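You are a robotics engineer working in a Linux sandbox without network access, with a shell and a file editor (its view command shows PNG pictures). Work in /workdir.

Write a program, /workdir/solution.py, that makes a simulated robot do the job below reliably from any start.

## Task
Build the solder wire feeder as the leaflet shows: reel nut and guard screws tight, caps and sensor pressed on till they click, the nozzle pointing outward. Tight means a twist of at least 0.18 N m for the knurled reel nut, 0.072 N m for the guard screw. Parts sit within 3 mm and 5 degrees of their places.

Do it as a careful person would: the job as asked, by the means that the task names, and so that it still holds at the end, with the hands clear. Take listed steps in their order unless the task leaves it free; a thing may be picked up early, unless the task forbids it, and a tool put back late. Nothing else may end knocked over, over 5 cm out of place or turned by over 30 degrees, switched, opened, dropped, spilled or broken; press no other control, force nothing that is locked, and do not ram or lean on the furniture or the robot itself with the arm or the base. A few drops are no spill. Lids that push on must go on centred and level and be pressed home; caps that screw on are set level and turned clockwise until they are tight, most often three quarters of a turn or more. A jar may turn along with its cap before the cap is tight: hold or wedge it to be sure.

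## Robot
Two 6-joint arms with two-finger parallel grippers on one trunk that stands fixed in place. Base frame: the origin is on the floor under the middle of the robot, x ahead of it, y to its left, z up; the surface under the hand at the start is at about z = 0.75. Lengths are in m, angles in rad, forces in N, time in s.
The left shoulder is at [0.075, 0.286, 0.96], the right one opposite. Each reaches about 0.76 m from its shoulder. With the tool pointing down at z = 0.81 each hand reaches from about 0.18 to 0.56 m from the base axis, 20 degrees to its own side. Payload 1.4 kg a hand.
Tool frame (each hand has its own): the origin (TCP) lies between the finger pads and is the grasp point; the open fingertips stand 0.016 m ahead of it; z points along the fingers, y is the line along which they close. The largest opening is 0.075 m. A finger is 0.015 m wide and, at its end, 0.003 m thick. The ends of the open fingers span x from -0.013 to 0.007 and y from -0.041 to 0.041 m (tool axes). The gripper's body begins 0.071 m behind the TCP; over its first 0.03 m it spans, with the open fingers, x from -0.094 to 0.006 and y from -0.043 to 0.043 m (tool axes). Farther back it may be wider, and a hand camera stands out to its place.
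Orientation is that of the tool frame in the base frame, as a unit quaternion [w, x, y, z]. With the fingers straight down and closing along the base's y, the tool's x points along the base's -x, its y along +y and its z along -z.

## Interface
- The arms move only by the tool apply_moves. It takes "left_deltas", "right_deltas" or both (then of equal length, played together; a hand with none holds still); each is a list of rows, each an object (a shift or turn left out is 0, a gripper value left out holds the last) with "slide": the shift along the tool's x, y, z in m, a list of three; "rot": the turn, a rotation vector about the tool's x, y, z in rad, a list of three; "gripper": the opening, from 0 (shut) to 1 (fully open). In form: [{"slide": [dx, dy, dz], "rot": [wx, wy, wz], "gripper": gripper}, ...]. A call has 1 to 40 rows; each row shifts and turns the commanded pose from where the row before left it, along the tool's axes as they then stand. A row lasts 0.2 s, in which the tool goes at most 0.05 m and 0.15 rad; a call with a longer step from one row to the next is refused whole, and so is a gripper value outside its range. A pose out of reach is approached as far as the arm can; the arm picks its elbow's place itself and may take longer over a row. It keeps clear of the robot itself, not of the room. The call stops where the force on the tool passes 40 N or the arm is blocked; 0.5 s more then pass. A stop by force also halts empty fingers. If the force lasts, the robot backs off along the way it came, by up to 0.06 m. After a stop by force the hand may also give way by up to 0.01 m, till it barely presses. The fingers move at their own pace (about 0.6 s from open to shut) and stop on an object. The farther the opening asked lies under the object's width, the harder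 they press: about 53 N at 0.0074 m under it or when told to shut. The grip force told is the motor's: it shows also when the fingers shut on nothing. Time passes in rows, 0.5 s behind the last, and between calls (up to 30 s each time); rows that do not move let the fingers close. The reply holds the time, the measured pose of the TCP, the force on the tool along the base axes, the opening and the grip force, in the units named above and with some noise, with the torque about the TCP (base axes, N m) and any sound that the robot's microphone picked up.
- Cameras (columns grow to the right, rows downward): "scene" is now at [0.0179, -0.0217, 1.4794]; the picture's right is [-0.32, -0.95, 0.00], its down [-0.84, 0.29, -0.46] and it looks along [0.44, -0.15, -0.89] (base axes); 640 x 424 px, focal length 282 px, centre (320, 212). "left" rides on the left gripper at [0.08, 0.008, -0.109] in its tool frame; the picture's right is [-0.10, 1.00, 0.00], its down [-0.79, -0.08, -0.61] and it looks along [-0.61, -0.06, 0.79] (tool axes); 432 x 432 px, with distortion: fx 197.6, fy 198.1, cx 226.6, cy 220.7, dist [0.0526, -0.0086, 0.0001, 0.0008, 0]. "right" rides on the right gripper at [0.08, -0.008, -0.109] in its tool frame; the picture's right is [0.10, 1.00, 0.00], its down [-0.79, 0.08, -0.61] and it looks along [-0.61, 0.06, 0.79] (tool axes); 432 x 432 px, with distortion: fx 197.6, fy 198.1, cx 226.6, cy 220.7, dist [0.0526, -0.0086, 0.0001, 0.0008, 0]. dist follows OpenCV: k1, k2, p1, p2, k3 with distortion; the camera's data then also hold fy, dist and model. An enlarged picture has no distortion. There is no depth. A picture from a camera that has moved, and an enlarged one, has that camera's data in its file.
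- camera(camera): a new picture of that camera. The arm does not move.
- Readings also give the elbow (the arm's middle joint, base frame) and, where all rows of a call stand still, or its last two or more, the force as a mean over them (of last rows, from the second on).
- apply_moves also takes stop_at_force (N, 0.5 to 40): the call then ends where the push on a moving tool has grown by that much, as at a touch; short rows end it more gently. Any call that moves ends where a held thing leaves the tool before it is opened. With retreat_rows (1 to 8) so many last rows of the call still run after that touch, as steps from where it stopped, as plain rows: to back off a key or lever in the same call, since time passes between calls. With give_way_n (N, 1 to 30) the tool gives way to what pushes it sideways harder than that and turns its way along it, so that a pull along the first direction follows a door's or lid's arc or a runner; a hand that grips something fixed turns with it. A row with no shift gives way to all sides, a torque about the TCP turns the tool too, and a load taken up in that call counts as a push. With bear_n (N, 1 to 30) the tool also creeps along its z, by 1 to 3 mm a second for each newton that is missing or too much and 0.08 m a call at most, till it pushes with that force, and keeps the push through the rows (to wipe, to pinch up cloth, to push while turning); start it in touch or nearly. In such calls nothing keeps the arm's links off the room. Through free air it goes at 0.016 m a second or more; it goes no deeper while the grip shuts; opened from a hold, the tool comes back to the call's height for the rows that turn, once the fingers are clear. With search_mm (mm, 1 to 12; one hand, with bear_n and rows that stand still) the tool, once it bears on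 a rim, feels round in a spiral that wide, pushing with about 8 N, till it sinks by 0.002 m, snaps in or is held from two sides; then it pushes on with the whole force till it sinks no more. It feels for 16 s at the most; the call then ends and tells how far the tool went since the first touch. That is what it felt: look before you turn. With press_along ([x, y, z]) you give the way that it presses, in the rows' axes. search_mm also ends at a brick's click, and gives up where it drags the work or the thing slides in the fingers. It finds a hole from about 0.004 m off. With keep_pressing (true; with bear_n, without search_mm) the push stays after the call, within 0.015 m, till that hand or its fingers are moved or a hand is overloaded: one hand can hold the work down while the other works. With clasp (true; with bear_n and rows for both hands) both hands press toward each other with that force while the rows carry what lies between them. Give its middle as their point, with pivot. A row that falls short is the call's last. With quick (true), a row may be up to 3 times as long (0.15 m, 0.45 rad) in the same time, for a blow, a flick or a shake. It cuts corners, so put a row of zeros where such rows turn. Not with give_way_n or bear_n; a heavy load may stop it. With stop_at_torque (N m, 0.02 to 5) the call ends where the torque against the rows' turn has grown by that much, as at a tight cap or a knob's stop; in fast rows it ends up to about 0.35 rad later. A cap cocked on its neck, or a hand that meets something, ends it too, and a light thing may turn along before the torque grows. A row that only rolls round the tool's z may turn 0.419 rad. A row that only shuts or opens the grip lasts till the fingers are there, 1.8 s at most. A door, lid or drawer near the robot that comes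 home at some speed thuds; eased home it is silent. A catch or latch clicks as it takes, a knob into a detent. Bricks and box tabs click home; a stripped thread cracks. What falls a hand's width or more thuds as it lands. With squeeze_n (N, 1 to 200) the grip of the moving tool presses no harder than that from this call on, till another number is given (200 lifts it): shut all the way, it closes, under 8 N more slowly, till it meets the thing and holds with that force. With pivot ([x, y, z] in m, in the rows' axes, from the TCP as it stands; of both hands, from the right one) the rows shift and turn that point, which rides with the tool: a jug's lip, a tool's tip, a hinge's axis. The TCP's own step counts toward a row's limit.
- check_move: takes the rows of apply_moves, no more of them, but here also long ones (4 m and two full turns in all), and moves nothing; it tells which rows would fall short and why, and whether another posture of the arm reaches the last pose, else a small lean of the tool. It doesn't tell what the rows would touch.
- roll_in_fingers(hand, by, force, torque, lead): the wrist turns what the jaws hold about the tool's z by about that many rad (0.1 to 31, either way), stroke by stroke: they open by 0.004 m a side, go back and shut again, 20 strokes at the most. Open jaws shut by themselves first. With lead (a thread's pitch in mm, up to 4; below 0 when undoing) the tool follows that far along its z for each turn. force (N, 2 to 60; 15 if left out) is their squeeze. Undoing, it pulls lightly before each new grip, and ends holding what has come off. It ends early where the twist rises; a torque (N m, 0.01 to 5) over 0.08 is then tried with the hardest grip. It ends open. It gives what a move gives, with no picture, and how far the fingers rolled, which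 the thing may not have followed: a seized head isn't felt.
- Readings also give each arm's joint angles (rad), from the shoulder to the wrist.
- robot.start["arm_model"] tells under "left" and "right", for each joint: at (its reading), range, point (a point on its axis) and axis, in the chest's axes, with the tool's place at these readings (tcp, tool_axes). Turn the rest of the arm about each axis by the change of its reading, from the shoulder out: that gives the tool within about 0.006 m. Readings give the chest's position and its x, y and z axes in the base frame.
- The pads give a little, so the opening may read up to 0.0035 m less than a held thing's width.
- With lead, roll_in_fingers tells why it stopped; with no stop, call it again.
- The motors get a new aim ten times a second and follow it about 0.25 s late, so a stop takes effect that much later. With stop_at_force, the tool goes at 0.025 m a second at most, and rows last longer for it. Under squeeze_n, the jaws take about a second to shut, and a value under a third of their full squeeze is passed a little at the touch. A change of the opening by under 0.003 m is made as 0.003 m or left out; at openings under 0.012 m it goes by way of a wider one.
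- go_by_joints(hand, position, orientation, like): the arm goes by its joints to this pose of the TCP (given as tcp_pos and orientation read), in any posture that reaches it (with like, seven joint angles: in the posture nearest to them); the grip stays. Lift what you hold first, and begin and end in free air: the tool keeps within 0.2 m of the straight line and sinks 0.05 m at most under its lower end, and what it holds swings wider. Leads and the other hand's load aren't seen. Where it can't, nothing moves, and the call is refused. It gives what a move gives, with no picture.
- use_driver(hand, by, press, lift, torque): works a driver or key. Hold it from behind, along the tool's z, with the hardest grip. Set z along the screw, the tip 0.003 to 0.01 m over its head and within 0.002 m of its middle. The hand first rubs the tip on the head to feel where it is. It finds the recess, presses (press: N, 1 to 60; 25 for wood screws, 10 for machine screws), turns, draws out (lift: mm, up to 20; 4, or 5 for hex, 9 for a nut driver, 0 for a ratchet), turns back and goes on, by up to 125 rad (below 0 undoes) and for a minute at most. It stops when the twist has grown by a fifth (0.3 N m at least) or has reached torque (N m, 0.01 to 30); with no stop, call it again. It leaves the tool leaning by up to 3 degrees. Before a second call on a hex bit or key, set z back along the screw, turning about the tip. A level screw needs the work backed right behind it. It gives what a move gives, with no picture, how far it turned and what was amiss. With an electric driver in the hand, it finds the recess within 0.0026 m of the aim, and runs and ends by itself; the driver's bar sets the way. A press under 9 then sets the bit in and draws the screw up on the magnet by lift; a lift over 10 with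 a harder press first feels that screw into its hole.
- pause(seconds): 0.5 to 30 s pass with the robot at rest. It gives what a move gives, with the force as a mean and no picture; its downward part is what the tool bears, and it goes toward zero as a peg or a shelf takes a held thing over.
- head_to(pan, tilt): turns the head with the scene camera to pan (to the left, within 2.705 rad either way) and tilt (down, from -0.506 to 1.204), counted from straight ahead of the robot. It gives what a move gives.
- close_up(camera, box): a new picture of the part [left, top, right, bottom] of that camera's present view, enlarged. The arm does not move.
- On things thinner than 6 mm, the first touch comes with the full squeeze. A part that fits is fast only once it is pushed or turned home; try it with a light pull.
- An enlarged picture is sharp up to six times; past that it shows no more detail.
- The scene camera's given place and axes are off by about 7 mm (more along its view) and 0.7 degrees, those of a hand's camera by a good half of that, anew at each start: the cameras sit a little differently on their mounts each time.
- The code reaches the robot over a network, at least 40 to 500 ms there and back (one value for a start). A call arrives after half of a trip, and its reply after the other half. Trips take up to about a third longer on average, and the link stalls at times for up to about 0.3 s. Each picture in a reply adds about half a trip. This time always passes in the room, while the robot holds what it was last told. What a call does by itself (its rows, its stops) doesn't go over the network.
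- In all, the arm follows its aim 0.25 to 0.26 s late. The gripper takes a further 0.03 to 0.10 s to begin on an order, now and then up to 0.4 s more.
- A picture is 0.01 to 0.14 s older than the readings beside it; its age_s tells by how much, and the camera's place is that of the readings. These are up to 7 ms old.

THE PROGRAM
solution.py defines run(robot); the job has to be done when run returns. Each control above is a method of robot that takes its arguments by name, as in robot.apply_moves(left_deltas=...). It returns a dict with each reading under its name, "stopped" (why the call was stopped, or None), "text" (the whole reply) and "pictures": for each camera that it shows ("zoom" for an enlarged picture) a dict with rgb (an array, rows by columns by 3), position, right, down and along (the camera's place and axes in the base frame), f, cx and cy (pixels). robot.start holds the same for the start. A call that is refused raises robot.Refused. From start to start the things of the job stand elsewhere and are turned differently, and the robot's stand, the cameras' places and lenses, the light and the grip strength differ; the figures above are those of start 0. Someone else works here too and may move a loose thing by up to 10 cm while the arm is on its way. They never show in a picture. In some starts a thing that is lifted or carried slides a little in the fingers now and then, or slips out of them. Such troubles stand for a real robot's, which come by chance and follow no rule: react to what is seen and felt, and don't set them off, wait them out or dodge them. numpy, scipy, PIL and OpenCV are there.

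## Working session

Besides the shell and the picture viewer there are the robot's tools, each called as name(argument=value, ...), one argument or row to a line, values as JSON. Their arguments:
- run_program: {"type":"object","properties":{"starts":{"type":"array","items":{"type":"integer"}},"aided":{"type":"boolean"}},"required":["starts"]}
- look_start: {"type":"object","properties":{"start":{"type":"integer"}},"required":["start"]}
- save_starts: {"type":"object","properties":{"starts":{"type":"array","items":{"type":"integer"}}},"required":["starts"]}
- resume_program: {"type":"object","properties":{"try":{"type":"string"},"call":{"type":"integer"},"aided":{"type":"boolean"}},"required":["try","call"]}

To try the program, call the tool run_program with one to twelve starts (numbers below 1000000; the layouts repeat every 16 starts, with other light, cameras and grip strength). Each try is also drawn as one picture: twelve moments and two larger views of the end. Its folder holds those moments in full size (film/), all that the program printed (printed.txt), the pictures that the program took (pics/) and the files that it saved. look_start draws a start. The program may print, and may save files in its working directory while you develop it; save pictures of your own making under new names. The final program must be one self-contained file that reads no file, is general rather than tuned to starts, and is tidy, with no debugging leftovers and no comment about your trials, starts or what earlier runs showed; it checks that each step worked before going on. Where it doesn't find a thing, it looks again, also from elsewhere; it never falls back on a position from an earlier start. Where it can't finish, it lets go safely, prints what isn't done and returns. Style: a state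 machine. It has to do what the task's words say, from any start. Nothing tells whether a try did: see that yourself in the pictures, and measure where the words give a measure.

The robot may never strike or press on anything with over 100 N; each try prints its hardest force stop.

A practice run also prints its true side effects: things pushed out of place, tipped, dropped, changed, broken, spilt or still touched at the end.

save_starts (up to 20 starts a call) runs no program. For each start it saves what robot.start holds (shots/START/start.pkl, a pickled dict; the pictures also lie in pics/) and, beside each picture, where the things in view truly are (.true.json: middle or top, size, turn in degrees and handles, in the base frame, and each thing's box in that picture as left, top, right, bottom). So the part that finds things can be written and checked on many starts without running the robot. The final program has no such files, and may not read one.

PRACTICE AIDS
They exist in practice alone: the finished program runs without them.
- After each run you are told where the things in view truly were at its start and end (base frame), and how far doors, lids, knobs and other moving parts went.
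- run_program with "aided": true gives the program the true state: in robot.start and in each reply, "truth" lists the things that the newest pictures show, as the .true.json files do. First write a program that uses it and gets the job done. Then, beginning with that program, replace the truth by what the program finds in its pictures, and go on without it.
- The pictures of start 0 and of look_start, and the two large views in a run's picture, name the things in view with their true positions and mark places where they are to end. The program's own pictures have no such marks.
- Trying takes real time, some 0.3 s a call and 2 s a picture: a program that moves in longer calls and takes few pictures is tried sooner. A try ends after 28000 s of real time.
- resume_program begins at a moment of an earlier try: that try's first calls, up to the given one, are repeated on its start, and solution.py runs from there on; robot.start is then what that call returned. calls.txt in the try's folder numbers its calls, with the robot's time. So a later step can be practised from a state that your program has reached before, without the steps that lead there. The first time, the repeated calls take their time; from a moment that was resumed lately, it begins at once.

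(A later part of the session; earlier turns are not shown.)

```bash
cd /workdir && cat src/j_job.py
```

```text
# ---------------------------------------------------------------- the job

PECKS = np.array([(0, 0), (1, 0), (-1, 0), (0, 1), (0, -1), (2, 0), (-2, 0)])


class Job(Cell):
    """The state machine. Each state is a method that returns the next one."""

    def __init__(self, robot):
        super().__init__(robot)
        self.todo, self.tries, self.barred, self.trouble = list(STEPS), Counter(), [], None
        self.picture = self.found = self.hiding = self.last_seen = None
        self.arm = self.part = self.move = self.turning = self.target = self.sighted = None

    def advance(self, state):
        try:
            return state()
        except Stuck as trouble:
            if self.trouble:
                return self.report
            self.trouble = trouble
            return self.give_up

    @property
    def step(self):
        return self.todo[0]

    def count(self, what):
        """Count something that happens within the present step, and tell how often it has."""
        self.tries[len(self.todo), what] += 1
        return self.tries[len(self.todo), what]

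    def attempt(self, failure, most):
        count = self.count(failure)
        if count > most:
            raise Stuck(failure.format(self.step.kind.name))
        return count

    def wanted(self):
        """How many parts of each kind have to be lying about."""
        kinds = Counter(step.kind for step in dict.fromkeys(self.todo) if step not in self.fitted)
        return kinds - Counter(arm.holding for arm in self.arms)

    def missing(self):
        return self.wanted() - Counter(part.kind for part in self.loose)

    def planner(self, part):
        relief = self.relief(part)
        spots = free_spots(relief, self.bench, part.kind.shape.radius)
        return Planner(self.arms, relief, part.kind, self.step.goals(self.chassis), self.step.rise, spots, self.barred)

    def best_move(self, part):
        planner = self.planner(part)
        frame = grounded(part.kind.shape, part.pose, self.level)
        move = planner.plan(frame)
        if move.cost == np.inf:
            planner.relief = self.relief()
            move = planner.snatch(frame)
        return move

    def still_holds(self):
        return self.arm.width > self.move.width - 4 * MM

    def carry(self, rise):
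        """Carry the held part to that height over its goal and see how it sits in the fingers; true if all went well."""
        arm, tool = self.arm, self.move.goal @ inv(self.arm.held)
        if self.still_holds() and not self.go(arm, shift(z=rise) @ tool):
            self.barred += [(arm, tool)] * self.still_holds()
            return False
        if self.still_holds():
            self.sight_held(arm)
        return self.still_holds()

    def let_go(self, rise):
        arm = self.arm
        arm.glide(arm.tool, trust=0.0)
        arm.grip(self.relief().roomy(arm.tool, self.move.opening))
        arm.holding = None
        arm.glide(arm.tool_at(ascent(arm, arm.joints, arm.tool[2, 3] + rise)[-1]))

    # ---- states: finding out where things are

    def begin(self):
        rows = {arm.name + "_deltas": arm.rows([np.linspace(arm.joints, PARKED, 30)]) for arm in self.arms}
        count = max(map(len, rows.values()))
        self.link("apply_moves", **{key: some + [{}] * (count - len(some)) for key, some in rows.items()})
        self.link("head_to", **HEAD)
        for arm in self.arms:
            arm.aim = arm.read
            if not (arm.find_camera() or arm.find_camera()):
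                raise Stuck("a hand's camera doesn't show its fingers")
        return self.survey

    def survey(self):
        """Take the whole bench in from the head, and find the chassis there."""
        self.attempt("the chassis or the {} isn't found", 8)
        for arm in self.arms:
            self.park(arm)
        self.picture = self.scene_picture()
        coarse, fine = self.from_above(self.picture)
        self.bench = bench_outline(fine, self.level)
        if self.stand is None:
            stand = find_tool_stand(coarse, fine, self.level)
            self.stand = stand.pose if stand and stand.quality > 0.4 else None
        before = None if self.hiding is None else self.chassis
        found = find_chassis(coarse, fine, self.level, self.assembly(), self.on_bench(), before)
        if found.quality < 0.55:
            return self.survey
        if before is not None and np.less(gap(found.pose, before), (0.006, 0.03)).all():
            return self.take_stock
        self.found = found.pose
        self.calibration.place_chassis(found.pose, 0.012, 0.02)
        unknown = fine.cover([self.bench]) & ~fine.green & ~fine.mask(self.things(), 8)
        self.clutter = slabs_of_clutter(fine, unknown, self.level)
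        return self.calibrate if before is None else self.take_stock

    def calibrate(self):
        """See the chassis from several postures of each arm, which shows how arms and head are really set."""
        deck = apply(self.chassis, rectangle(200, 80, DECK + 8) * MM)
        for arm in self.arms:
            earlier = []
            for _ in range(6):
                goal, _ = self.vantage(arm, deck, earlier)
                if goal is None or len(earlier) == 3:
                    break
                self.go(arm, goal)
                if self.sight_chassis(arm, apply(self.chassis, CHASSIS.cloud), 0.02 if earlier else 0.045) is not None:
                    earlier.append(arm.joints)
            if not earlier:
                return self.survey
        self.scene_fix = self.chassis @ inv(self.found) @ self.scene_fix
        if self.stand is not None:
            self.stand = self.chassis @ inv(self.found) @ self.stand
        return self.take_stock

    def take_stock(self):
        """Find the loose parts in the head's picture; known ones that it doesn't show are kept in mind."""
        _, view = self.from_above(self.picture)
        known, self.loose, self.picture, self.bench = self.loose, [], None, bench_outline(view, self.level)
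        found, left = find_parts(view, list(self.wanted()), self.bench, self.things())
        for part in [Part(kind, frame) for _, kind, frame in found] + known:
            if self.missing()[part.kind] and all(norm(part.middle - other.middle) > 0.012 for other in self.loose):
                self.loose.append(part)
        self.clutter = slabs_of_clutter(view, left, self.level)
        points, odds = self.hiding_places(view, left)
        if self.last_seen is not None:
            odds *= 1 + 20 * np.exp(-(norm(points[:, :2] - self.last_seen[:2], axis=1) / 0.1) ** 2)
        self.hiding = points, odds
        return self.search

    def search(self):
        """Look with a hand's camera for what the head's has missed."""
        points, odds = self.hiding
        if not self.missing() or any(arm.holding for arm in self.arms) or not (odds > 0.02).any():
            return self.choose
        sample = points[self.random.choice(len(points), 300, p=odds / odds.sum())]
        close = norm(sample[:, None] - sample, axis=-1) < 0.07
        sample = sample[close[close.sum(1).argmax()]][:40]
        (goal, shown), arm = max(((self.vantage(arm, sample), arm) for arm in self.arms), key=lambda one: one[0][1].sum())
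        odds[norm(points[:, None] - sample, axis=-1).min(1) < 0.015] *= 0.4
        if not shown.any():
            return self.search
        self.go(arm, goal)
        view = arm.look(sample[shown], 0.025)
        patch = circle(0.26, self.level, sample[shown].mean(0), 12)
        found, _ = find_parts(view, list(self.missing()), patch, arm.in_hand() + self.things())
        for score, kind, frame in found:
            if self.missing()[kind] and score > 0.5:
                self.loose.append(Part(kind, frame))
        seen = view.holds(view.pixel(points), 25) & (norm(points - patch.mean(0), axis=1) < 0.12)
        for shape, frame, _ in arm.in_hand() + self.things():
            seen[seen] = ~shape.hides(apply(inv(frame), view.eye), apply(inv(frame), points[seen]), 3 * MM)
        odds[seen] *= 0.02
        return self.search

    # ---- states: bringing a part to its place

    def choose(self):
        if not self.todo:
            return self.finish
        if self.step in self.fitted:
            return self.fasten
        if self.arm and self.arm.holding:
            return self.replan
        plans = [(self.best_move(part), part) for part in self.loose if part.kind is self.step.kind]
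        if not plans:
            return self.survey
        self.move, self.part = min(plans, key=lambda plan: plan[0].cost)
        if self.move.cost == np.inf:
            self.attempt("the {} can't be reached", 2)
            return self.survey
        self.arm = self.move.arm
        return self.pick

    def pick(self):
        self.attempt("the {} can't be picked up", 20)
        part, move, arm, expected = self.part, self.move, self.arm, self.part.pose
        relief, goal = self.relief(part), grounded(part.kind.shape, part.pose, self.level) @ move.approach
        opening = relief.roomy(goal, move.opening) if move.askew is None else move.opening
        if not self.go(arm, shift(z=PICK_RISE) @ goal, opening):
            return self.miss
        view = self.sight_part(arm, part, 0.014)
        if view is None:
            self.barred.append((arm, goal))
            self.loose.remove(part)
            self.last_seen = part.middle
            return self.survey
        distance, angle = gap(expected, part.pose)
        goal = grounded(part.kind.shape, part.pose, self.level + MM) @ move.approach
        if angle > 0.2 or distance > 0.003 and self.relief(part).cost(arm, goal[None], opening, 0.0)[0] > move.cost + 1:
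            return self.choose
        there = self.reach_round(arm, part, move.approach, view)
        off = inv(arm.tool) @ part.pose @ move.approach
        if not there or arm.grip(0, squeeze_n=200) < 2.5 * MM:
            return self.miss
        if move.askew is None and abs(arm.width + MM - move.width) > 2.5 * MM:
            return self.miss
        arm.holding, move.width = part.kind, arm.width + MM
        arm.held = shift(off[0, 3], 0, off[2, 3]) @ ry(rotvec(off)[1]) @ inv(move.grip)
        self.loose.remove(part)
        arm.glide(shift(z=PICK_RISE) @ arm.tool)
        return self.set_aside if move.goal is None else self.hover if move.rest is None else self.stage

    def miss(self):
        """Back away from a grip that didn't work out, and prefer others from now on."""
        self.barred.append((self.arm, self.part.pose @ self.move.approach))
        self.let_go(PICK_RISE)
        return self.choose

    def lost(self):
        self.arm.holding, self.last_seen = None, self.arm.tool[:3, 3]
        return self.survey

    def replan(self):
        """The part has slid in the fingers or the chassis has moved: go on from there, if the hand can."""
        if not self.still_holds():
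            return self.lost
        move = self.planner(self.part).mount_as_held(self.move)
        if move.cost == np.inf:
            return self.set_aside
        self.move = move
        return self.hover

    def set_aside(self):
        if not self.still_holds():
            return self.lost
        self.attempt("the {} can't be put down", 8)
        move = self.planner(self.part).put_down(self.move, self.part.pose[2, :3])
        if move.cost == np.inf:
            raise Stuck("there is no room to put the %s down" % self.part.kind.name)
        self.move = move
        return self.stage

    def stage(self):
        """Set the part down on the bench, to take it anew."""
        arm, move = self.arm, self.move
        if not self.carry(0.02):
            return self.set_aside
        if np.greater(gap(inv(arm.held), move.grip), (0.005, 0.12)).any():
            return self.set_aside
        arm.glide(shift(z=0.007) @ move.goal @ inv(arm.held))
        arm.touch_down()
        print("put", delta(arm.tool @ arm.held, move.goal), arm.reading("ft_force"))
        self.let_go(PICK_RISE)
        self.loose.append(Part(self.part.kind, move.rest))
        return self.finish if self.trouble else self.choose

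    def hover(self):
        """Hold the part over its place and look at both."""
        self.attempt("the {} can't be brought over its place", 40)
        arm, step, move = self.arm, self.step, self.move
        self.target = inv(self.chassis) @ move.goal
        if not self.carry(step.rise):
            return self.replan
        self.sighted = self.sight_place(arm, step)
        if self.sighted is None:
            return self.survey
        needed = self.sighted @ self.target @ inv(arm.held)
        return self.replan if np.greater(gap(needed, move.goal @ move.grip), (0.005, 0.08)).any() else self.insert

    def insert(self):
        """Lower the part onto its place; each further try aims a little to another side."""
        arm, step, clicks = self.arm, self.step, self.link.clicks
        tries = self.attempt("the {} won't go on", 3 * len(PECKS)) - 1
        across = unit((self.sighted @ self.target @ inv(arm.held))[:3, 1] * (1, 1, 0))
        aside = step.play * PECKS[tries % len(PECKS)] @ [np.cross(across, UP), across]

        def tool(height):
            return shift(*aside + (height - step.release) * UP) @ self.sighted @ self.target @ inv(arm.held)

        def height():
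            print("  at", delta(arm.tool, tool(step.release)), arm.reading("ft_force"))
            return arm.tool[2, 3] - tool(0)[2, 3] + FLEX * max(arm.push, 0)

        if not arm.settle(tool(step.entry + 3 * MM), 0.6 * MM, 1.5 * MM, 4):
            self.barred.append((arm, tool(step.release)))
            return self.replan
        arm.glide(tool(max(step.entry - 8 * MM, step.release - 3 * MM)), 0.07, 0.0)
        entered = height() < step.entry + (2 if step.shallow else -3) * MM
        if entered and step.entry - step.release > 9 * MM:
            arm.glide(tool(step.release - 3 * MM), 0.14, 0.0)
        if step.clicks and self.link.clicks == clicks and self.still_holds():
            arm.press(18 + 5 * (tries // len(PECKS)))
            height()
            arm.press(4)
        seated = self.link.clicks > clicks if step.clicks else entered and height() < step.release + 4 * MM
        if not self.still_holds():
            return self.release
        if seated and (step is not REEL_NUT or self.thread_catches()):
            return self.release
        return self.withdraw

    def thread_catches(self):
        """Turn the nut on as far as the hand can, and try it with a light pull."""
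        arm, angles = self.arm, radians(np.arange(0, 181, 5))
        tools = turned(arm.aimed, rz(-angles), (arm.tool @ arm.held)[:3, 3])
        free = self.relief().cost(arm, shift(z=5 * MM) @ tools, self.move.opening, 0.025) < 3
        tools[:, 2, 3] -= self.step.pitch * angles / (2 * pi)
        count = 3 + np.argmin(np.r_[free[3:], False])
        arm.play(arm.rows([arm.nearest(tools[:count])], 0.6) + STILL, 0.0, stop_at_torque=self.step.torque / 2)
        print("  caught after", 5 * count, arm.tool[2, 3] - (self.sighted @ self.target @ inv(arm.held))[2, 3], arm.reading("ft_force"))
        return arm.is_held_down()

    def withdraw(self):
        """Lift a part that didn't go on; after a round of tries it is put down to be taken anew."""
        arm, step = self.arm, self.step
        arm.glide(shift(z=(self.sighted @ self.target)[2, 3] + step.rise - (arm.tool @ arm.held)[2, 3]) @ arm.aimed, 0.3, 0.0)
        return self.hover if self.tries[len(self.todo), "the {} won't go on"] % len(PECKS) else self.set_aside

    def release(self):
        self.let_go(self.step.rise)
        self.fitted[self.step] = self.target
        return self.check

    def check(self):
        """See that the part sits where it should by now, from elsewhere too if need be."""
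        step, arm, tightened = self.step, self.arm, self.step.pitch and self.todo.count(self.step) == 1
        chassis, seen = self.sight_fitted(arm, step)
        if seen is None:
            goal, _ = self.vantage(arm, apply(self.chassis @ self.fitted[step], step.kind.shape.cloud[::7]) + 3 * MM * UP)
            if goal is not None and self.go(arm, goal):
                chassis, seen = self.sight_fitted(arm, step)
        if chassis is None:
            self.todo.pop(0)
            return self.survey
        if seen is None:
            return self.gone
        off = (seen - self.fitted[step])[:3, 3]
        astray = off[2] > (3 if step.pitch else 4.5) * MM or step.kind is GUARD and norm(off[:2]) > 1.8 * MM
        if astray and self.count("astray") <= 2:
            self.sighted, self.found = chassis, seen
            return self.fasten if tightened else self.retake
        self.todo.pop(0)
        return self.choose

    def retake(self):
        """Take hold again of a part that sits askew in its place."""
        arm, tool = self.arm, self.sighted @ self.found @ inv(self.arm.held)
        self.go(arm, shift(z=self.step.rise) @ tool, self.move.opening)
        arm.settle(tool, 1.3 * MM, MM)
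        arm.grip(0, squeeze_n=200)
        arm.holding = self.step.kind
        del self.fitted[self.step]
        return self.withdraw

    def gone(self):
        """The part isn't in its place: it has to be found and set on again."""
        if self.step.pitch and self.todo.count(self.step) == 1:
            self.todo.insert(0, self.step)
        self.last_seen = (self.chassis @ self.fitted.pop(self.step))[:3, 3]
        return self.survey

    # ---- states: tightening

    def fasten(self):
        """Bring the open fingers round a screw's head or the nut."""
        self.attempt("the {} can't be gripped to turn it", 6)
        step, relief = self.step, self.relief(self.step)
        point, width = step.place(self.chassis, step.floor)[:3, 3], step.kind.holds[0][1]
        turning = max((Turning(arm, relief, point, width, tilt) for arm, tilt in product(self.arms, TILTS)),
                      key=lambda one: one.worth)
        if turning.worth == -np.inf:
            raise Stuck("the %s can't be reached to turn it" % step.kind.name)
        self.turning, self.arm, arm = turning, turning.arm, turning.arm
        print("  turning", arm.name, round(degrees(turning.span)), tilt_of(turning.tool))
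        self.go(arm, turning.at(0, 0.03), turning.opening)
        self.sighted = self.sight_place(arm, step)
        if self.sighted is None:
            return self.survey
        turning.point = step.place(self.sighted, step.floor)[:3, 3]
        if norm(turning.point - point) > 0.006:
            return self.fasten
        arm.settle(turning.at(0, 0.007), 1.2 * MM, 2 * MM)
        if step.kind is SCREW:
            floor = arm.touch_down()
            print("  floor", floor - turning.point[2], arm.reading("ft_force"))
            turning.point[2] = floor + 1.2 * MM
            arm.glide(turning.at(0, 2.5 * MM))
        return self.stroke

    def stroke(self):
        """Turn clockwise once: briskly while it runs free, slowly and with the full grip once it is snug."""
        step, turning, arm = self.step, self.turning, self.arm
        self.attempt("the {} won't come tight", 12 + int(24 * pi / turning.span))
        arm.settle(turning.at(0), 1.0 * MM, 0.5 * MM)
        if abs(arm.grip(0, squeeze_n=200 if turning.snug else step.squeeze) - turning.width + MM) > 2 * MM:
            arm.grip(turning.opening)
            arm.glide(turning.at(0, 0.03))
            return self.fasten if self.sight_fitted(arm, step)[1] is not None or self.count("unseen") < 3 else self.gone
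        span, pace, share = (min(turning.span, 0.9), 0.2, 1.0) if turning.snug else (turning.span, 0.9, 0.6)
        sink = 0.5 * MM + step.pitch * span / (2 * pi)
        arm.play(arm.rows([turning.arc((0, span), (0, -sink))], pace), 0.0, stop_at_torque=share * step.torque)
        angle, resists = turning.angle(), "torque" in (self.link.reply["stopped"] or "")
        turning.done += angle
        print("  turned %.0f of %.0f" % (degrees(angle), degrees(turning.done)), resists, "w%.1f" % (arm.width * 1000),
              (arm.tool - turning.at(angle))[:3, 3] * 1000, arm.reading("ft_force"), arm.reading("torque") * 100)
        tight, turning.snug = turning.snug and resists, resists
        legs = [turning.arc((angle, angle), (0, 4 * MM)), turning.arc((angle, 0), (4 * MM, 4 * MM))]
        arm.play([{"gripper": turning.opening / FULLY_OPEN}] + arm.rows(legs))
        if not tight:
            return self.stroke
        arm.glide(turning.at(0, 0.03))
        self.fitted[step] = shift(z=step.seat - step.release) @ self.fitted[step]
        return self.check

    # ---- states: the end

    def give_up(self):
        return self.set_aside if self.arm and self.arm.holding else self.finish

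    def finish(self):
        for arm in self.arms:
            self.park(arm)
        return self.report

    def report(self):
        if self.todo:
            undone = [("tighten the " if step in self.fitted or step in self.todo[:k] else "fit the ") + step.kind.name
                      for k, step in enumerate(self.todo)]
            print(f"Stopped: {self.trouble}. Not done: {', '.join(undone)}.")
        else:
            print("The feeder is built.")


def run(robot):
    job = Job(robot)
    state = job.begin
    while state:
        state = job.advance(state)
```

```bash
cd /workdir && cat src/f_arm.py src/i_cell.py
```

```text
# ---------------------------------------------------------------- the arms

SIDES = {"right": 1, "left": -1}
LIMITS = np.array([(-1.2, 2.2), (-1.535, 2.059), (0.42, 3.054), (-1.535, 1.535), (0.035, 3.106), (-2.059, 2.059)])
PARKED = np.array([-1.0, 0.0, 1.65, 1.45, pi / 2, -0.5])
UPPER_ARM, FOREARM, WRIST_DROP, WRIST = 0.264, (0.245, 0, 0.06), 0.074, (-0.044, 0, -0.1663)
DOWN = ry(pi)
FULLY_OPEN = 0.075
ROW_SLIDE, ROW_TURN, MOST_ROWS = 0.049, 0.148, 40
STILL = [{}, {}]
FLEX = 0.18 * MM


def shoulder(side):
    return np.array([0.06, -side * 0.3, 0.96])


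def links(side, joints):
    """The poses of the forearm, of the wrist's first link and of the tool."""
    q = np.moveaxis(joints, -1, 0)
    forearm = shift(*shoulder(side)) @ rz(side * q[0]) @ shift(0.02) @ ry(q[1]) @ shift(z=UPPER_ARM) @ ry(q[2] - pi / 2)
    wrist = forearm @ shift(*FOREARM) @ ry(q[3] - pi / 2)
    tool = wrist @ shift(z=-WRIST_DROP) @ rx(side * (pi / 2 - q[4])) @ rz(-side * q[5]) @ shift(*WRIST) @ DOWN
    return forearm, wrist, tool


def forward(side, joints):
    return links(side, joints)[2]


def inverse(side, tools):
    """Joint angles for tool poses; a pose out of reach gives angles beyond the limits."""
    wrist = apply(tools, WRIST) - shoulder(side)
    swing, fore = heading(wrist), norm(FOREARM)
    m = rz(-swing) @ tools @ DOWN
    pitch = np.arctan2(m[..., 0, 2], m[..., 2, 2])
    out = norm(wrist[..., :2], axis=-1) - 0.02 + WRIST_DROP * sin(pitch)
    up = wrist[..., 2] + WRIST_DROP * cos(pitch)
    span = np.hypot(out, up).clip(0.02, UPPER_ARM + fore - 1e-6)
    lift = np.arctan2(out, up) - np.arccos((UPPER_ARM ** 2 + span ** 2 - fore ** 2) / (2 * UPPER_ARM * span))
    elbow = (np.arccos((span ** 2 - UPPER_ARM ** 2 - fore ** 2) / (2 * UPPER_ARM * fore))
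             + np.arctan2(FOREARM[2], FOREARM[0]))
    return np.stack([side * swing, lift, elbow, pitch - lift - elbow + pi,
                     pi / 2 + side * np.arcsin(m[..., 1, 2].clip(-1, 1)),
                     -side * np.arctan2(m[..., 1, 0], m[..., 1, 1])], -1)


def slack(joints):
    """How far each joint is from its nearer limit."""
    return np.minimum(joints - LIMITS[:, 0], LIMITS[:, 1] - joints)


def pointing(azimuth, tilt):
    """The tool with its jaws closing level and its fingers tilted from straight down toward that azimuth."""
    return rz(azimuth) @ ry(-tilt) @ DOWN


def small_pose(values):
    return pose(rot(values[3:]), values[:3])


def camera_pose(picture):
    axes = np.array([picture["right"], picture["down"], picture["along"]]).T
    return pose(Rotation.from_matrix(axes).as_matrix(), picture["position"])


class Stuck(Exception):
    """The job can't go on."""


class Link:
    """The robot and the latest of each of its readings."""

    def __init__(self, robot):
        self.robot, self.reply, self.clicks = robot, robot.start, 0

    def __call__(self, control, **arguments):
        try:
            reply = getattr(self.robot, control)(**arguments)
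        except self.robot.Refused as refusal:
            raise Stuck(f"the robot refused {control}: {refusal}") from None
        self.reply = {**self.reply, **reply}
        self.clicks += any(line.startswith("heard") and ("snap" in line or "click" in line)
                           for line in reply["text"].splitlines())
        return reply


class Arm:
    """One arm. Poses are those of the real tool: the readings, corrected by offsets of the joints and the tool."""

    def __init__(self, link, name, calibration):
        self.link, self.name, self.side, self.calibration = link, name, SIDES[name], calibration
        self.lens = {key: value for key, value in link.reply["pictures"][name].items() if key != "rgb"}
        self.mount = inv(self.read) @ camera_pose(self.lens)
        self.aim, self.holding, self.held = self.read, None, None

    def reading(self, what):
        return np.array(self.link.reply[f"{self.name}_{what}"])

    @property
    def offsets(self):
        return self.calibration.state[self.calibration.share(self.name)]

    @property
    def read(self):
        return pose(Rotation.from_quat(np.roll(self.reading("orientation"), -1)).as_matrix(), self.reading("tcp_pos"))

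    @property
    def joints(self):
        return inverse(self.side, self.read)

    @property
    def width(self):
        return float(self.reading("gripper_width"))

    @property
    def tool(self):
        return self.tool_at(self.joints)

    @property
    def aimed(self):
        return self.tool_at(inverse(self.side, self.aim))

    @property
    def push(self):
        """How hard the hand bears down."""
        return self.reading("ft_force")[2]

    def tool_at(self, joints, offsets=None):
        offsets = self.offsets if offsets is None else offsets
        return forward(self.side, joints + offsets[:6]) @ small_pose(offsets[6:])

    def solve(self, tools):
        return inverse(self.side, tools @ inv(small_pose(self.offsets[6:]))) - self.offsets[:6]

    def nearest(self, tools):
        return self.solve(tools).clip(LIMITS[:, 0] + 0.01, LIMITS[:, 1] - 0.01)

    def jaws(self, margin=0.5 * MM):
        return jaws_shape(round(self.width / MM)), self.tool, margin

    def in_hand(self):
        """The jaws and what they hold, as things that hide others."""
        return [self.jaws(1.5 * MM)] + ([(self.holding.shape, self.tool @ self.held, MM)] if self.holding else [])

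    def line(self, start, end):
        """The joint angles along the straight way between two poses."""
        return self.nearest(np.array([blend(start, end, share) for share in np.linspace(0, 1, 12)]))

    def rows(self, legs, pace=1.0):
        """Rows along legs of joint angles, eased at the ends of each; the aim moves on with them."""
        rows = []
        for leg in legs:
            poses = forward(self.side, leg)
            effort = np.cumsum([0] + [max(np.divide(gap(a, b), (ROW_SLIDE, ROW_TURN))) + 1e-9
                                      for a, b in zip(poses, poses[1:])])
            speed = np.ones(int(effort[-1] / (0.96 * pace) + 2.25))
            speed[[0, -1]] = 0.45, 0.3
            marks = np.cumsum(speed) / speed.sum() * effort[-1]
            for goal in forward(self.side, np.array([np.interp(marks, effort, q) for q in leg.T]).T):
                count, start = int(max(np.divide(gap(self.aim, goal), (ROW_SLIDE, ROW_TURN)))) + 1, self.aim
                for k in range(count):
                    step = inv(self.aim) @ blend(start, goal, (k + 1) / count)
                    rows.append({"slide": step[:3, 3].tolist(), "rot": rotvec(step).tolist()})
                    self.aim = self.aim @ step
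        return rows

    def play(self, rows, trust=0.3, **options):
        """Send rows; true if nothing hindered them. The aim is then drawn toward the readings by the share trust."""
        for first in range(0, len(rows), MOST_ROWS):
            reply = self.link("apply_moves", **{self.name + "_deltas": rows[first:first + MOST_ROWS]}, **options)
            if reply["stopped"]:
                self.aim = self.read
                return False
            if "out of reach" in reply["text"] or "leant on" in reply["text"]:
                for row in reversed(rows[first + MOST_ROWS:]):
                    self.aim = self.aim @ inv(pose(rot(row.get("rot", (0, 0, 0))), row.get("slide", 0)))
                return False
        self.trust(trust)
        return True

    def trust(self, share):
        """Take that share of the gap between aim and readings for the soft joints' doing, to be made up from now on."""
        self.aim = pose(blend(self.aim, self.read, share / 3)[:3, :3], blend(self.aim, self.read, share)[:3, 3])

    def travel(self, legs, opening=None, pace=1.0):
        rows = self.rows(legs, pace)
        if opening is not None:
            rows[0]["gripper"] = min(opening / FULLY_OPEN, 1.0)
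        return self.play(rows + STILL)

    def glide(self, goal, pace=0.6, trust=0.3):
        return self.play(self.rows([self.line(self.aimed, goal)], pace) + STILL, trust)

    def settle(self, goal, across, upward, tries=3):
        """Go to a pose in free air and correct what the soft joints leave; true if it got near."""
        for _ in range(tries):
            if not self.glide(goal):
                return False
            miss = self.tool[:3, 3] - goal[:3, 3]
            if norm(miss[:2]) < across and abs(miss[2]) < upward:
                return True
            self.trust(0.45)
        return norm(miss[:2]) < across + 2 * MM and abs(miss[2]) < upward + 2.5 * MM

    def press(self, force, rows=5):
        """Bear straight down with that force; the aim follows the hand."""
        down = unit((forward(self.side, self.solve(shift(z=-0.005) @ self.tool)) - self.read)[:3, 3])
        if self.play([{}] * rows, 0.0, bear_n=force, press_along=(down @ self.aim[:3, :3]).tolist()):
            self.aim = shift(*down * ((self.read - self.aim)[:3, 3] @ down + MM)) @ self.aim

    def touch_down(self):
        """Go down till the hand rests lightly on something; the height of the fingertips there."""
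        self.press(4, 8)
        return apply(self.tool, fingers(self.width, FINGERTIP))[:, 2].min()

    def is_held_down(self):
        """Whether a light pull upward meets resistance."""
        start = shift(z=FLEX * self.push) @ self.tool
        self.glide(shift(z=6 * MM) @ start, 0.1, 0.0)
        lag, pull = start[2, 3] + 6 * MM - self.tool[2, 3], -self.push
        print("  pull", lag, self.reading("ft_force"))
        self.glide(start, 0.1, 0.0)
        return 2 * lag / MM + pull > 8

    def grip(self, opening, **options):
        self.play([{"gripper": float(np.clip(opening / FULLY_OPEN, 0, 1))}], 0.0, **options)
        return self.width

    def look(self, points, border=0.0):
        """An enlarged picture of these points and a border round them."""
        seen = apply(inv(self.tool @ self.mount), points)
        flat = seen[:, :2] / seen[:, 2:].clip(0.02)
        pixels = flat * (1 + self.lens["dist"][0] * (flat ** 2).sum(1, keepdims=True).clip(0, 2)) * self.lens["f"]
        pixels = (pixels + (self.lens["cx"], self.lens["cy"])).clip(0, 432)
        half = int(np.clip(np.ptp(pixels, axis=0).max() / 2 + border * self.lens["f"] / seen[:, 2].mean(), 36, 200))
        u, v = np.clip((pixels.min(0) + pixels.max(0)) / 2, half, 432 - half).astype(int).tolist()
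        picture = self.link("close_up", camera=self.name, box=[u - half, v - half, u + half, v + half])["pictures"]["zoom"]
        return View(picture, self.tool @ self.mount)

    def find_camera(self):
        """Work out how the camera sits from how it sees the open fingers."""
        views = [self.look(apply(self.tool, [(0, side * self.width / 2, -0.005)]), 0.03) for side in (1, -1)]
        jaws, tool, _ = self.jaws()
        start = blend(*(slide_match(view, jaws, tool, (), 0.008)[0] for view in views), 0.5)
        for reach in (14, 5):
            fit = Fit(views, jaws, start, (0.004,) * 3 + (0.006,) * 3, expected=tool, reach=reach)
            start = fit.pose
        if fit.quality > 0.4:
            self.mount = inv(fit.pose) @ tool @ self.mount
        return fit.quality > 0.4


class Calibration:
    """A Kalman filter over both arms' offsets, the bench's level and the place of the chassis."""

    ARM_DOUBT = np.r_[radians([1.2, 0.7, 0.7, 2, 2, 2]), [0.003] * 3, [0.008] * 3]
    PLAY = np.r_[[0.0006] * 3, [0.0035] * 3]

    def __init__(self):
        self.state = np.r_[np.zeros(24), 0.75, 0, 0, 0]
        self.doubt = np.diag(np.r_[self.ARM_DOUBT, self.ARM_DOUBT, 0.003, 0, 0, 0] ** 2)

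    @staticmethod
    def share(name):
        return slice(0, 12) if name == "right" else slice(12, 24)

    @property
    def level(self):
        return self.state[24]

    def chassis(self, state=None):
        level, x, y, yaw = (self.state if state is None else state)[24:]
        return shift(x, y, level) @ rz(yaw)

    def place_chassis(self, frame, distance, angle):
        self.state[25:] = *frame[:2, 3], heading(frame[:, 0])
        self.loosen(distance, angle)

    def loosen(self, distance, angle):
        self.doubt[25:, 25:] += np.diag(np.square([distance, distance, angle]))

    def learn(self, arm, fit):
        """Take in a fit of the chassis to a picture from where the arm stands."""
        joints, seen, share = arm.joints, inv(arm.tool) @ fit.pose, self.share(arm.name)

        def miss(state):
            one, two = arm.tool_at(joints, state[share]) @ seen, self.chassis(state)
            return np.r_[apply(one, CHASSIS.middle) - apply(two, CHASSIS.middle), rotvec(one @ inv(two))]

        now = miss(self.state)
        slope = np.array([miss(self.state + step) - now for step in 1e-5 * np.eye(len(self.state))]).T / 1e-5
        play = slope[:, share][:, 6:] * self.PLAY
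        noise = play @ play.T + 4 * fit.doubt
        moved = now @ np.linalg.solve(slope @ self.doubt @ slope.T + noise, now) > 25
        self.loosen(*((0.03, 0.2) if moved else (0.0002, 0.001)))
        gain = self.doubt @ slope.T @ inv(slope @ self.doubt @ slope.T + noise)
        self.state -= gain @ now
        self.doubt -= gain @ slope @ self.doubt
        self.doubt = (self.doubt + self.doubt.T) / 2


# ---------------------------------------------------------------- the bench

HEAD = {"pan": -0.2, "tilt": 0.95}
AREA = (0.12, -0.72), (0.92, 0.58)


class Part:
    """A loose part."""

    def __init__(self, kind, frame):
        self.kind, self.pose = kind, frame

    @property
    def middle(self):
        return apply(self.pose, self.kind.shape.middle)


class Cell:
    """The robot and what is known of the bench, with the ways to look and to move about."""

    def __init__(self, robot):
        self.link, self.calibration = Link(robot), Calibration()
        self.arms = [Arm(self.link, name, self.calibration) for name in SIDES]
        self.scene_fix, self.stand, self.bench = np.eye(4), None, None
        self.loose, self.fitted, self.clutter = [], {}, []
        self.random = np.random.default_rng(0)

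    @property
    def level(self):
        return self.calibration.level

    @property
    def chassis(self):
        return self.calibration.chassis()

    def assembly(self, but=None):
        """The chassis with the parts on it, but for threaded ones, whose heights change."""
        return CHASSIS.carrying([(step.kind.shape, place) for step, place in self.fitted.items()
                                 if step is not but and not step.pitch])

    def threaded(self, but=None):
        return [(step.kind.shape, self.chassis @ place, MM) for step, place in self.fitted.items()
                if step is not but and step.pitch]

    def on_bench(self, but=None):
        stand = [] if self.stand is None else [(TOOL_STAND, self.stand, MM)]
        return stand + [(part.kind.shape, part.pose, MM) for part in self.loose if part is not but]

    def things(self, but=None):
        return [(self.assembly(but), self.chassis, MM)] + self.threaded(but) + self.on_bench(but)

    def relief(self, but=None):
        return Relief(self.level, slabs_of(self.things(but) + [(TRUNK, TRUNK_POSE)]) + self.clutter)

    def scene_picture(self):
        """The scene camera's picture, four times enlarged, its middle put together from close-ups."""
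        whole = self.link("camera", camera="scene")["pictures"]["scene"]
        rgb = np.float32(cv2.resize(whole["rgb"], None, fx=4, fy=4, interpolation=cv2.INTER_CUBIC))
        for top, left in product((70, 176, 282), (80, 240, 400)):
            tile = self.link("close_up", camera="scene", box=[left, top, left + 160, top + 106])["pictures"]["zoom"]
            patch = rgb[4 * top:4 * top + 424, 4 * left:4 * left + 640]
            dim = (patch.max(2) < 190) & (tile["rgb"].max(2) < 190)
            patch[:] = tile["rgb"] * ((patch[dim].sum() + 1) / (tile["rgb"][dim].sum() + 1))
        return dict(whole, rgb=rgb, f=4 * whole["f"], cx=4 * whole["cx"], cy=4 * whole["cy"])

    def from_above(self, picture):
        view = View(picture, self.scene_fix @ camera_pose(picture))
        return [view.from_above(*AREA, self.level, step) for step in (3 * MM, 0.8 * MM)]

    def hiding_places(self, view, left):
        """Points on the bench, each with the odds that a part there is missed in this view."""
        x, y = np.meshgrid(*(np.arange(low + 0.01, high - 0.01, 0.01) for low, high in zip(*AREA)))
        points = np.array([point for point in np.c_[x.ravel(), y.ravel(), 0 * x.ravel() + self.level] if within_reach(point)])
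        small = np.zeros(left.shape, np.uint8)
        cv2.fillPoly(small, [patch for patch in blobs(left, 6) if np.ptp(patch, axis=0).max() < 130], 1)
        column, row = np.int32(view.pixel(points)).T
        odds = np.select([mask[row, column] for mask in (
            ~view.cover([self.bench]), grown(small, 8), view.mask(self.things(), 8))], [0, 4, 1], 0.05)
        odds *= np.exp(-(norm(points - self.chassis[:3, 3], axis=1) / 0.3) ** 2)
        odds *= Relief(self.level, slabs_of(self.things())).height(points, 1) < self.level + MM
        points[:, 2] = self.relief().height(points, 1) + 2 * MM
        keep = (odds > 0) & (points[:, 2] < self.level + 0.03)
        return points[keep], odds[keep]

    def park(self, arm):
        if abs(arm.joints - PARKED).max() > 0.1:
            arm.travel(self.relief().route(arm, PARKED, arm.width))

    def go(self, arm, goal, opening=None):
        """Bring a hand to a pose round what is in the way, the other being parked; true if it got there."""
        for other in self.arms:
            if other is not arm:
                self.park(other)
        legs = self.relief().route(arm, arm.nearest(goal), max(arm.width, opening or 0))
        if not arm.travel(legs, opening, 0.8 if arm.holding else 1.0):
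            return False
        return gap(arm.tool, goal)[0] < 0.006 or arm.settle(goal, 0.005, 0.005)

    def vantage(self, arm, points, earlier=()):
        """A pose from which a hand's camera sees most of these points, unlike the earlier ones, and which it sees."""
        count, relief = 4000, self.relief()
        tools = pointing(self.random.uniform(-pi, pi, count), self.random.uniform(-0.3, 0.7, count))
        tools[:, :2, 3] = points[:, :2].mean(0) + self.random.normal(0, 0.11, (count, 2))
        tools[:, 2, 3] = points[:, 2].mean() + self.random.uniform(0.09, 0.18, count)
        cost = strain(arm, tools)
        tools, cost = tools[cost < 1.2], cost[cost < 1.2]
        hand = apply(tools, np.vstack([BODY, fingers(FULLY_OPEN)[::3]]))
        clear = ~relief.hit(hand, 24) & ~relief.hit(limb_points(arm, arm.solve(tools)), 24)
        tools, cost = tools[clear], cost[clear]
        if not len(tools):
            return None, np.zeros(len(points), bool)
        cameras = tools @ arm.mount
        seen = apply(inv(cameras), points)
        flat, distance = seen[..., :2] / seen[..., 2:].clip(1e-3), norm(seen, axis=-1)
        shown = (abs(flat[..., 0]) < 0.85) & (flat[..., 1] > -0.9) & (flat[..., 1] < 0.1)
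        rays = unit(cameras[:, None, :3, 3] - points)
        shown &= ~relief.hit(points[:, None] + rays[:, :, None] * np.geomspace(0.006, 0.14, 14)[:, None], 1)
        worth = 4 * (shown / (1 + (distance / 0.3) ** 2)).mean(1) - 0.5 * cost
        if len(earlier):
            worth += 0.6 * norm(arm.solve(tools)[:, None] - earlier, axis=-1).min(1).clip(0, 2) * shown.mean(1)
        return tools[worth.argmax()], shown[worth.argmax()]

    def sight_chassis(self, arm, around, span, but=None):
        """Look at the chassis round these points and learn from it; its pose as seen from here, or None.

        but is a step whose part may not sit where it should."""
        view, expected, shape = arm.look(around), self.chassis, self.assembly(but)
        others = arm.in_hand() + self.threaded() + self.on_bench()
        if but in self.fitted:
            others.append((but.kind.shape, expected @ self.fitted[but], 2 * MM))
        leeway, fits = (span / 2,) * 3 + (2.5 * span,) * 3, []
        for start in (expected, slide_match(view, shape, expected, others, span)[0]):
            rough = Fit([view], shape, start, leeway, others, reach=np.clip(500 * span, 5, 16))
            fits.append(Fit([view], shape, rough.pose, leeway, others, expected=start, reach=4))
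        fit = max(fits, key=lambda one: one.quality)
        if fit.quality < 0.55 or fit.length < 250:
            return None
        seen = inv(arm.tool) @ fit.pose
        self.calibration.learn(arm, fit)
        return arm.tool @ seen

    def sight_place(self, arm, step):
        """The chassis as seen round the place of a step, or None."""
        around = apply(step.place(self.chassis, max(step.entry / 2, 0.01)), circle(150, 0, sides=8) * MM)
        sighted = self.sight_chassis(arm, around, 0.008, step)
        return self.sight_chassis(arm, apply(self.chassis, CHASSIS.cloud), 0.03, step) if sighted is None else sighted

    def sight_part(self, arm, part, span):
        """Look at a loose part and bring its pose up to date, in whatever rest it lies; the view, if it showed it."""
        kind, others = part.kind, [arm.jaws()] + self.things(part)
        frame = grounded(kind.shape, part.pose, self.level + MM)
        view = arm.look(apply(frame, kind.shape.cloud), span + 2 * MM)
        score, seen = fit_lying(view, kind, frame, span, others, 6)
        for rest in kind.rests:
            if score < 0.62 and rest[2, :3] @ frame[2, :3] < 0.98:
                other, place = fit_lying(view, kind, shift(*part.middle[:2], self.level + MM) @ rest, span, others, 6)
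                score, seen = max((score, seen), (other - 0.1, place), key=lambda one: one[0])
        if score < 0.4:
            return None
        seen = tempered(view, kind.shape, seen, standing(view, kind.shape, seen, self.level + MM), 3.5 * MM)
        part.pose = kind.nearest_turn(seen, frame)
        return view

    def sight_held(self, arm):
        """Look how the held part sits in the fingers."""
        shape, expected = arm.holding.shape, arm.tool @ arm.held
        view = arm.look(apply(expected, shape.cloud), 0.011)
        fit = fit_held(view, arm.holding, expected, arm.tool, [arm.jaws()])
        if fit.quality > 0.45:
            arm.held = inv(arm.tool) @ tempered(view, shape, fit.pose, expected, 1.2 * MM)

    def sight_fitted(self, arm, step):
        """The chassis as seen from here, and the pose on it of a step's part, or None if that isn't seen in its place."""
        chassis, shape = self.sight_place(arm, step), step.kind.shape
        if chassis is None:
            return None, None
        place = chassis @ self.fitted[step]
        view = arm.look(apply(place, shape.cloud), 0.012)
        rises = np.arange(-6 if step.pitch else 0, 11, 2) * MM
        fit = fit_on_axis(view, shape, place, rises, [arm.jaws()] + self.things(step))
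        print("   seated %.2f" % fit.quality, delta(fit.pose, place))
        keep_view("check", view, pose=fit.pose, q=fit.quality, **fit.args)
        return chassis, inv(chassis) @ fit.pose if fit.quality > 0.45 else None

    def reach_round(self, arm, part, grip, view):
        """Lower the open fingers round a part; true if they got there.

        Beside a low part they feel for the bench first, whose level tells how far off in the view the part lies."""
        cloud, opening = apply(part.pose, part.kind.shape.cloud)[:, 2], arm.width
        tips = apply(part.pose @ grip, fingers(opening, FINGERTIP))[:, 2].min()
        if not arm.settle(shift(z=min(cloud.max() + 4 * MM - tips, PICK_RISE)) @ part.pose @ grip, 1.5 * MM, 3 * MM):
            return False
        if tips - cloud.min() < 4.5 * MM:
            arm.glide(shift(z=6 * MM) @ part.pose @ grip)
            level = arm.touch_down()
            print("touch", level - self.level, level - cloud.min(), arm.reading("ft_force"))
            if level - cloud.min() > 0.007:
                return False
            part.pose = standing(view, part.kind.shape, part.pose, level)
            arm.glide(shift(z=2.5 * MM) @ arm.tool)
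        return arm.settle(part.pose @ grip, 1.3 * MM, MM)
```

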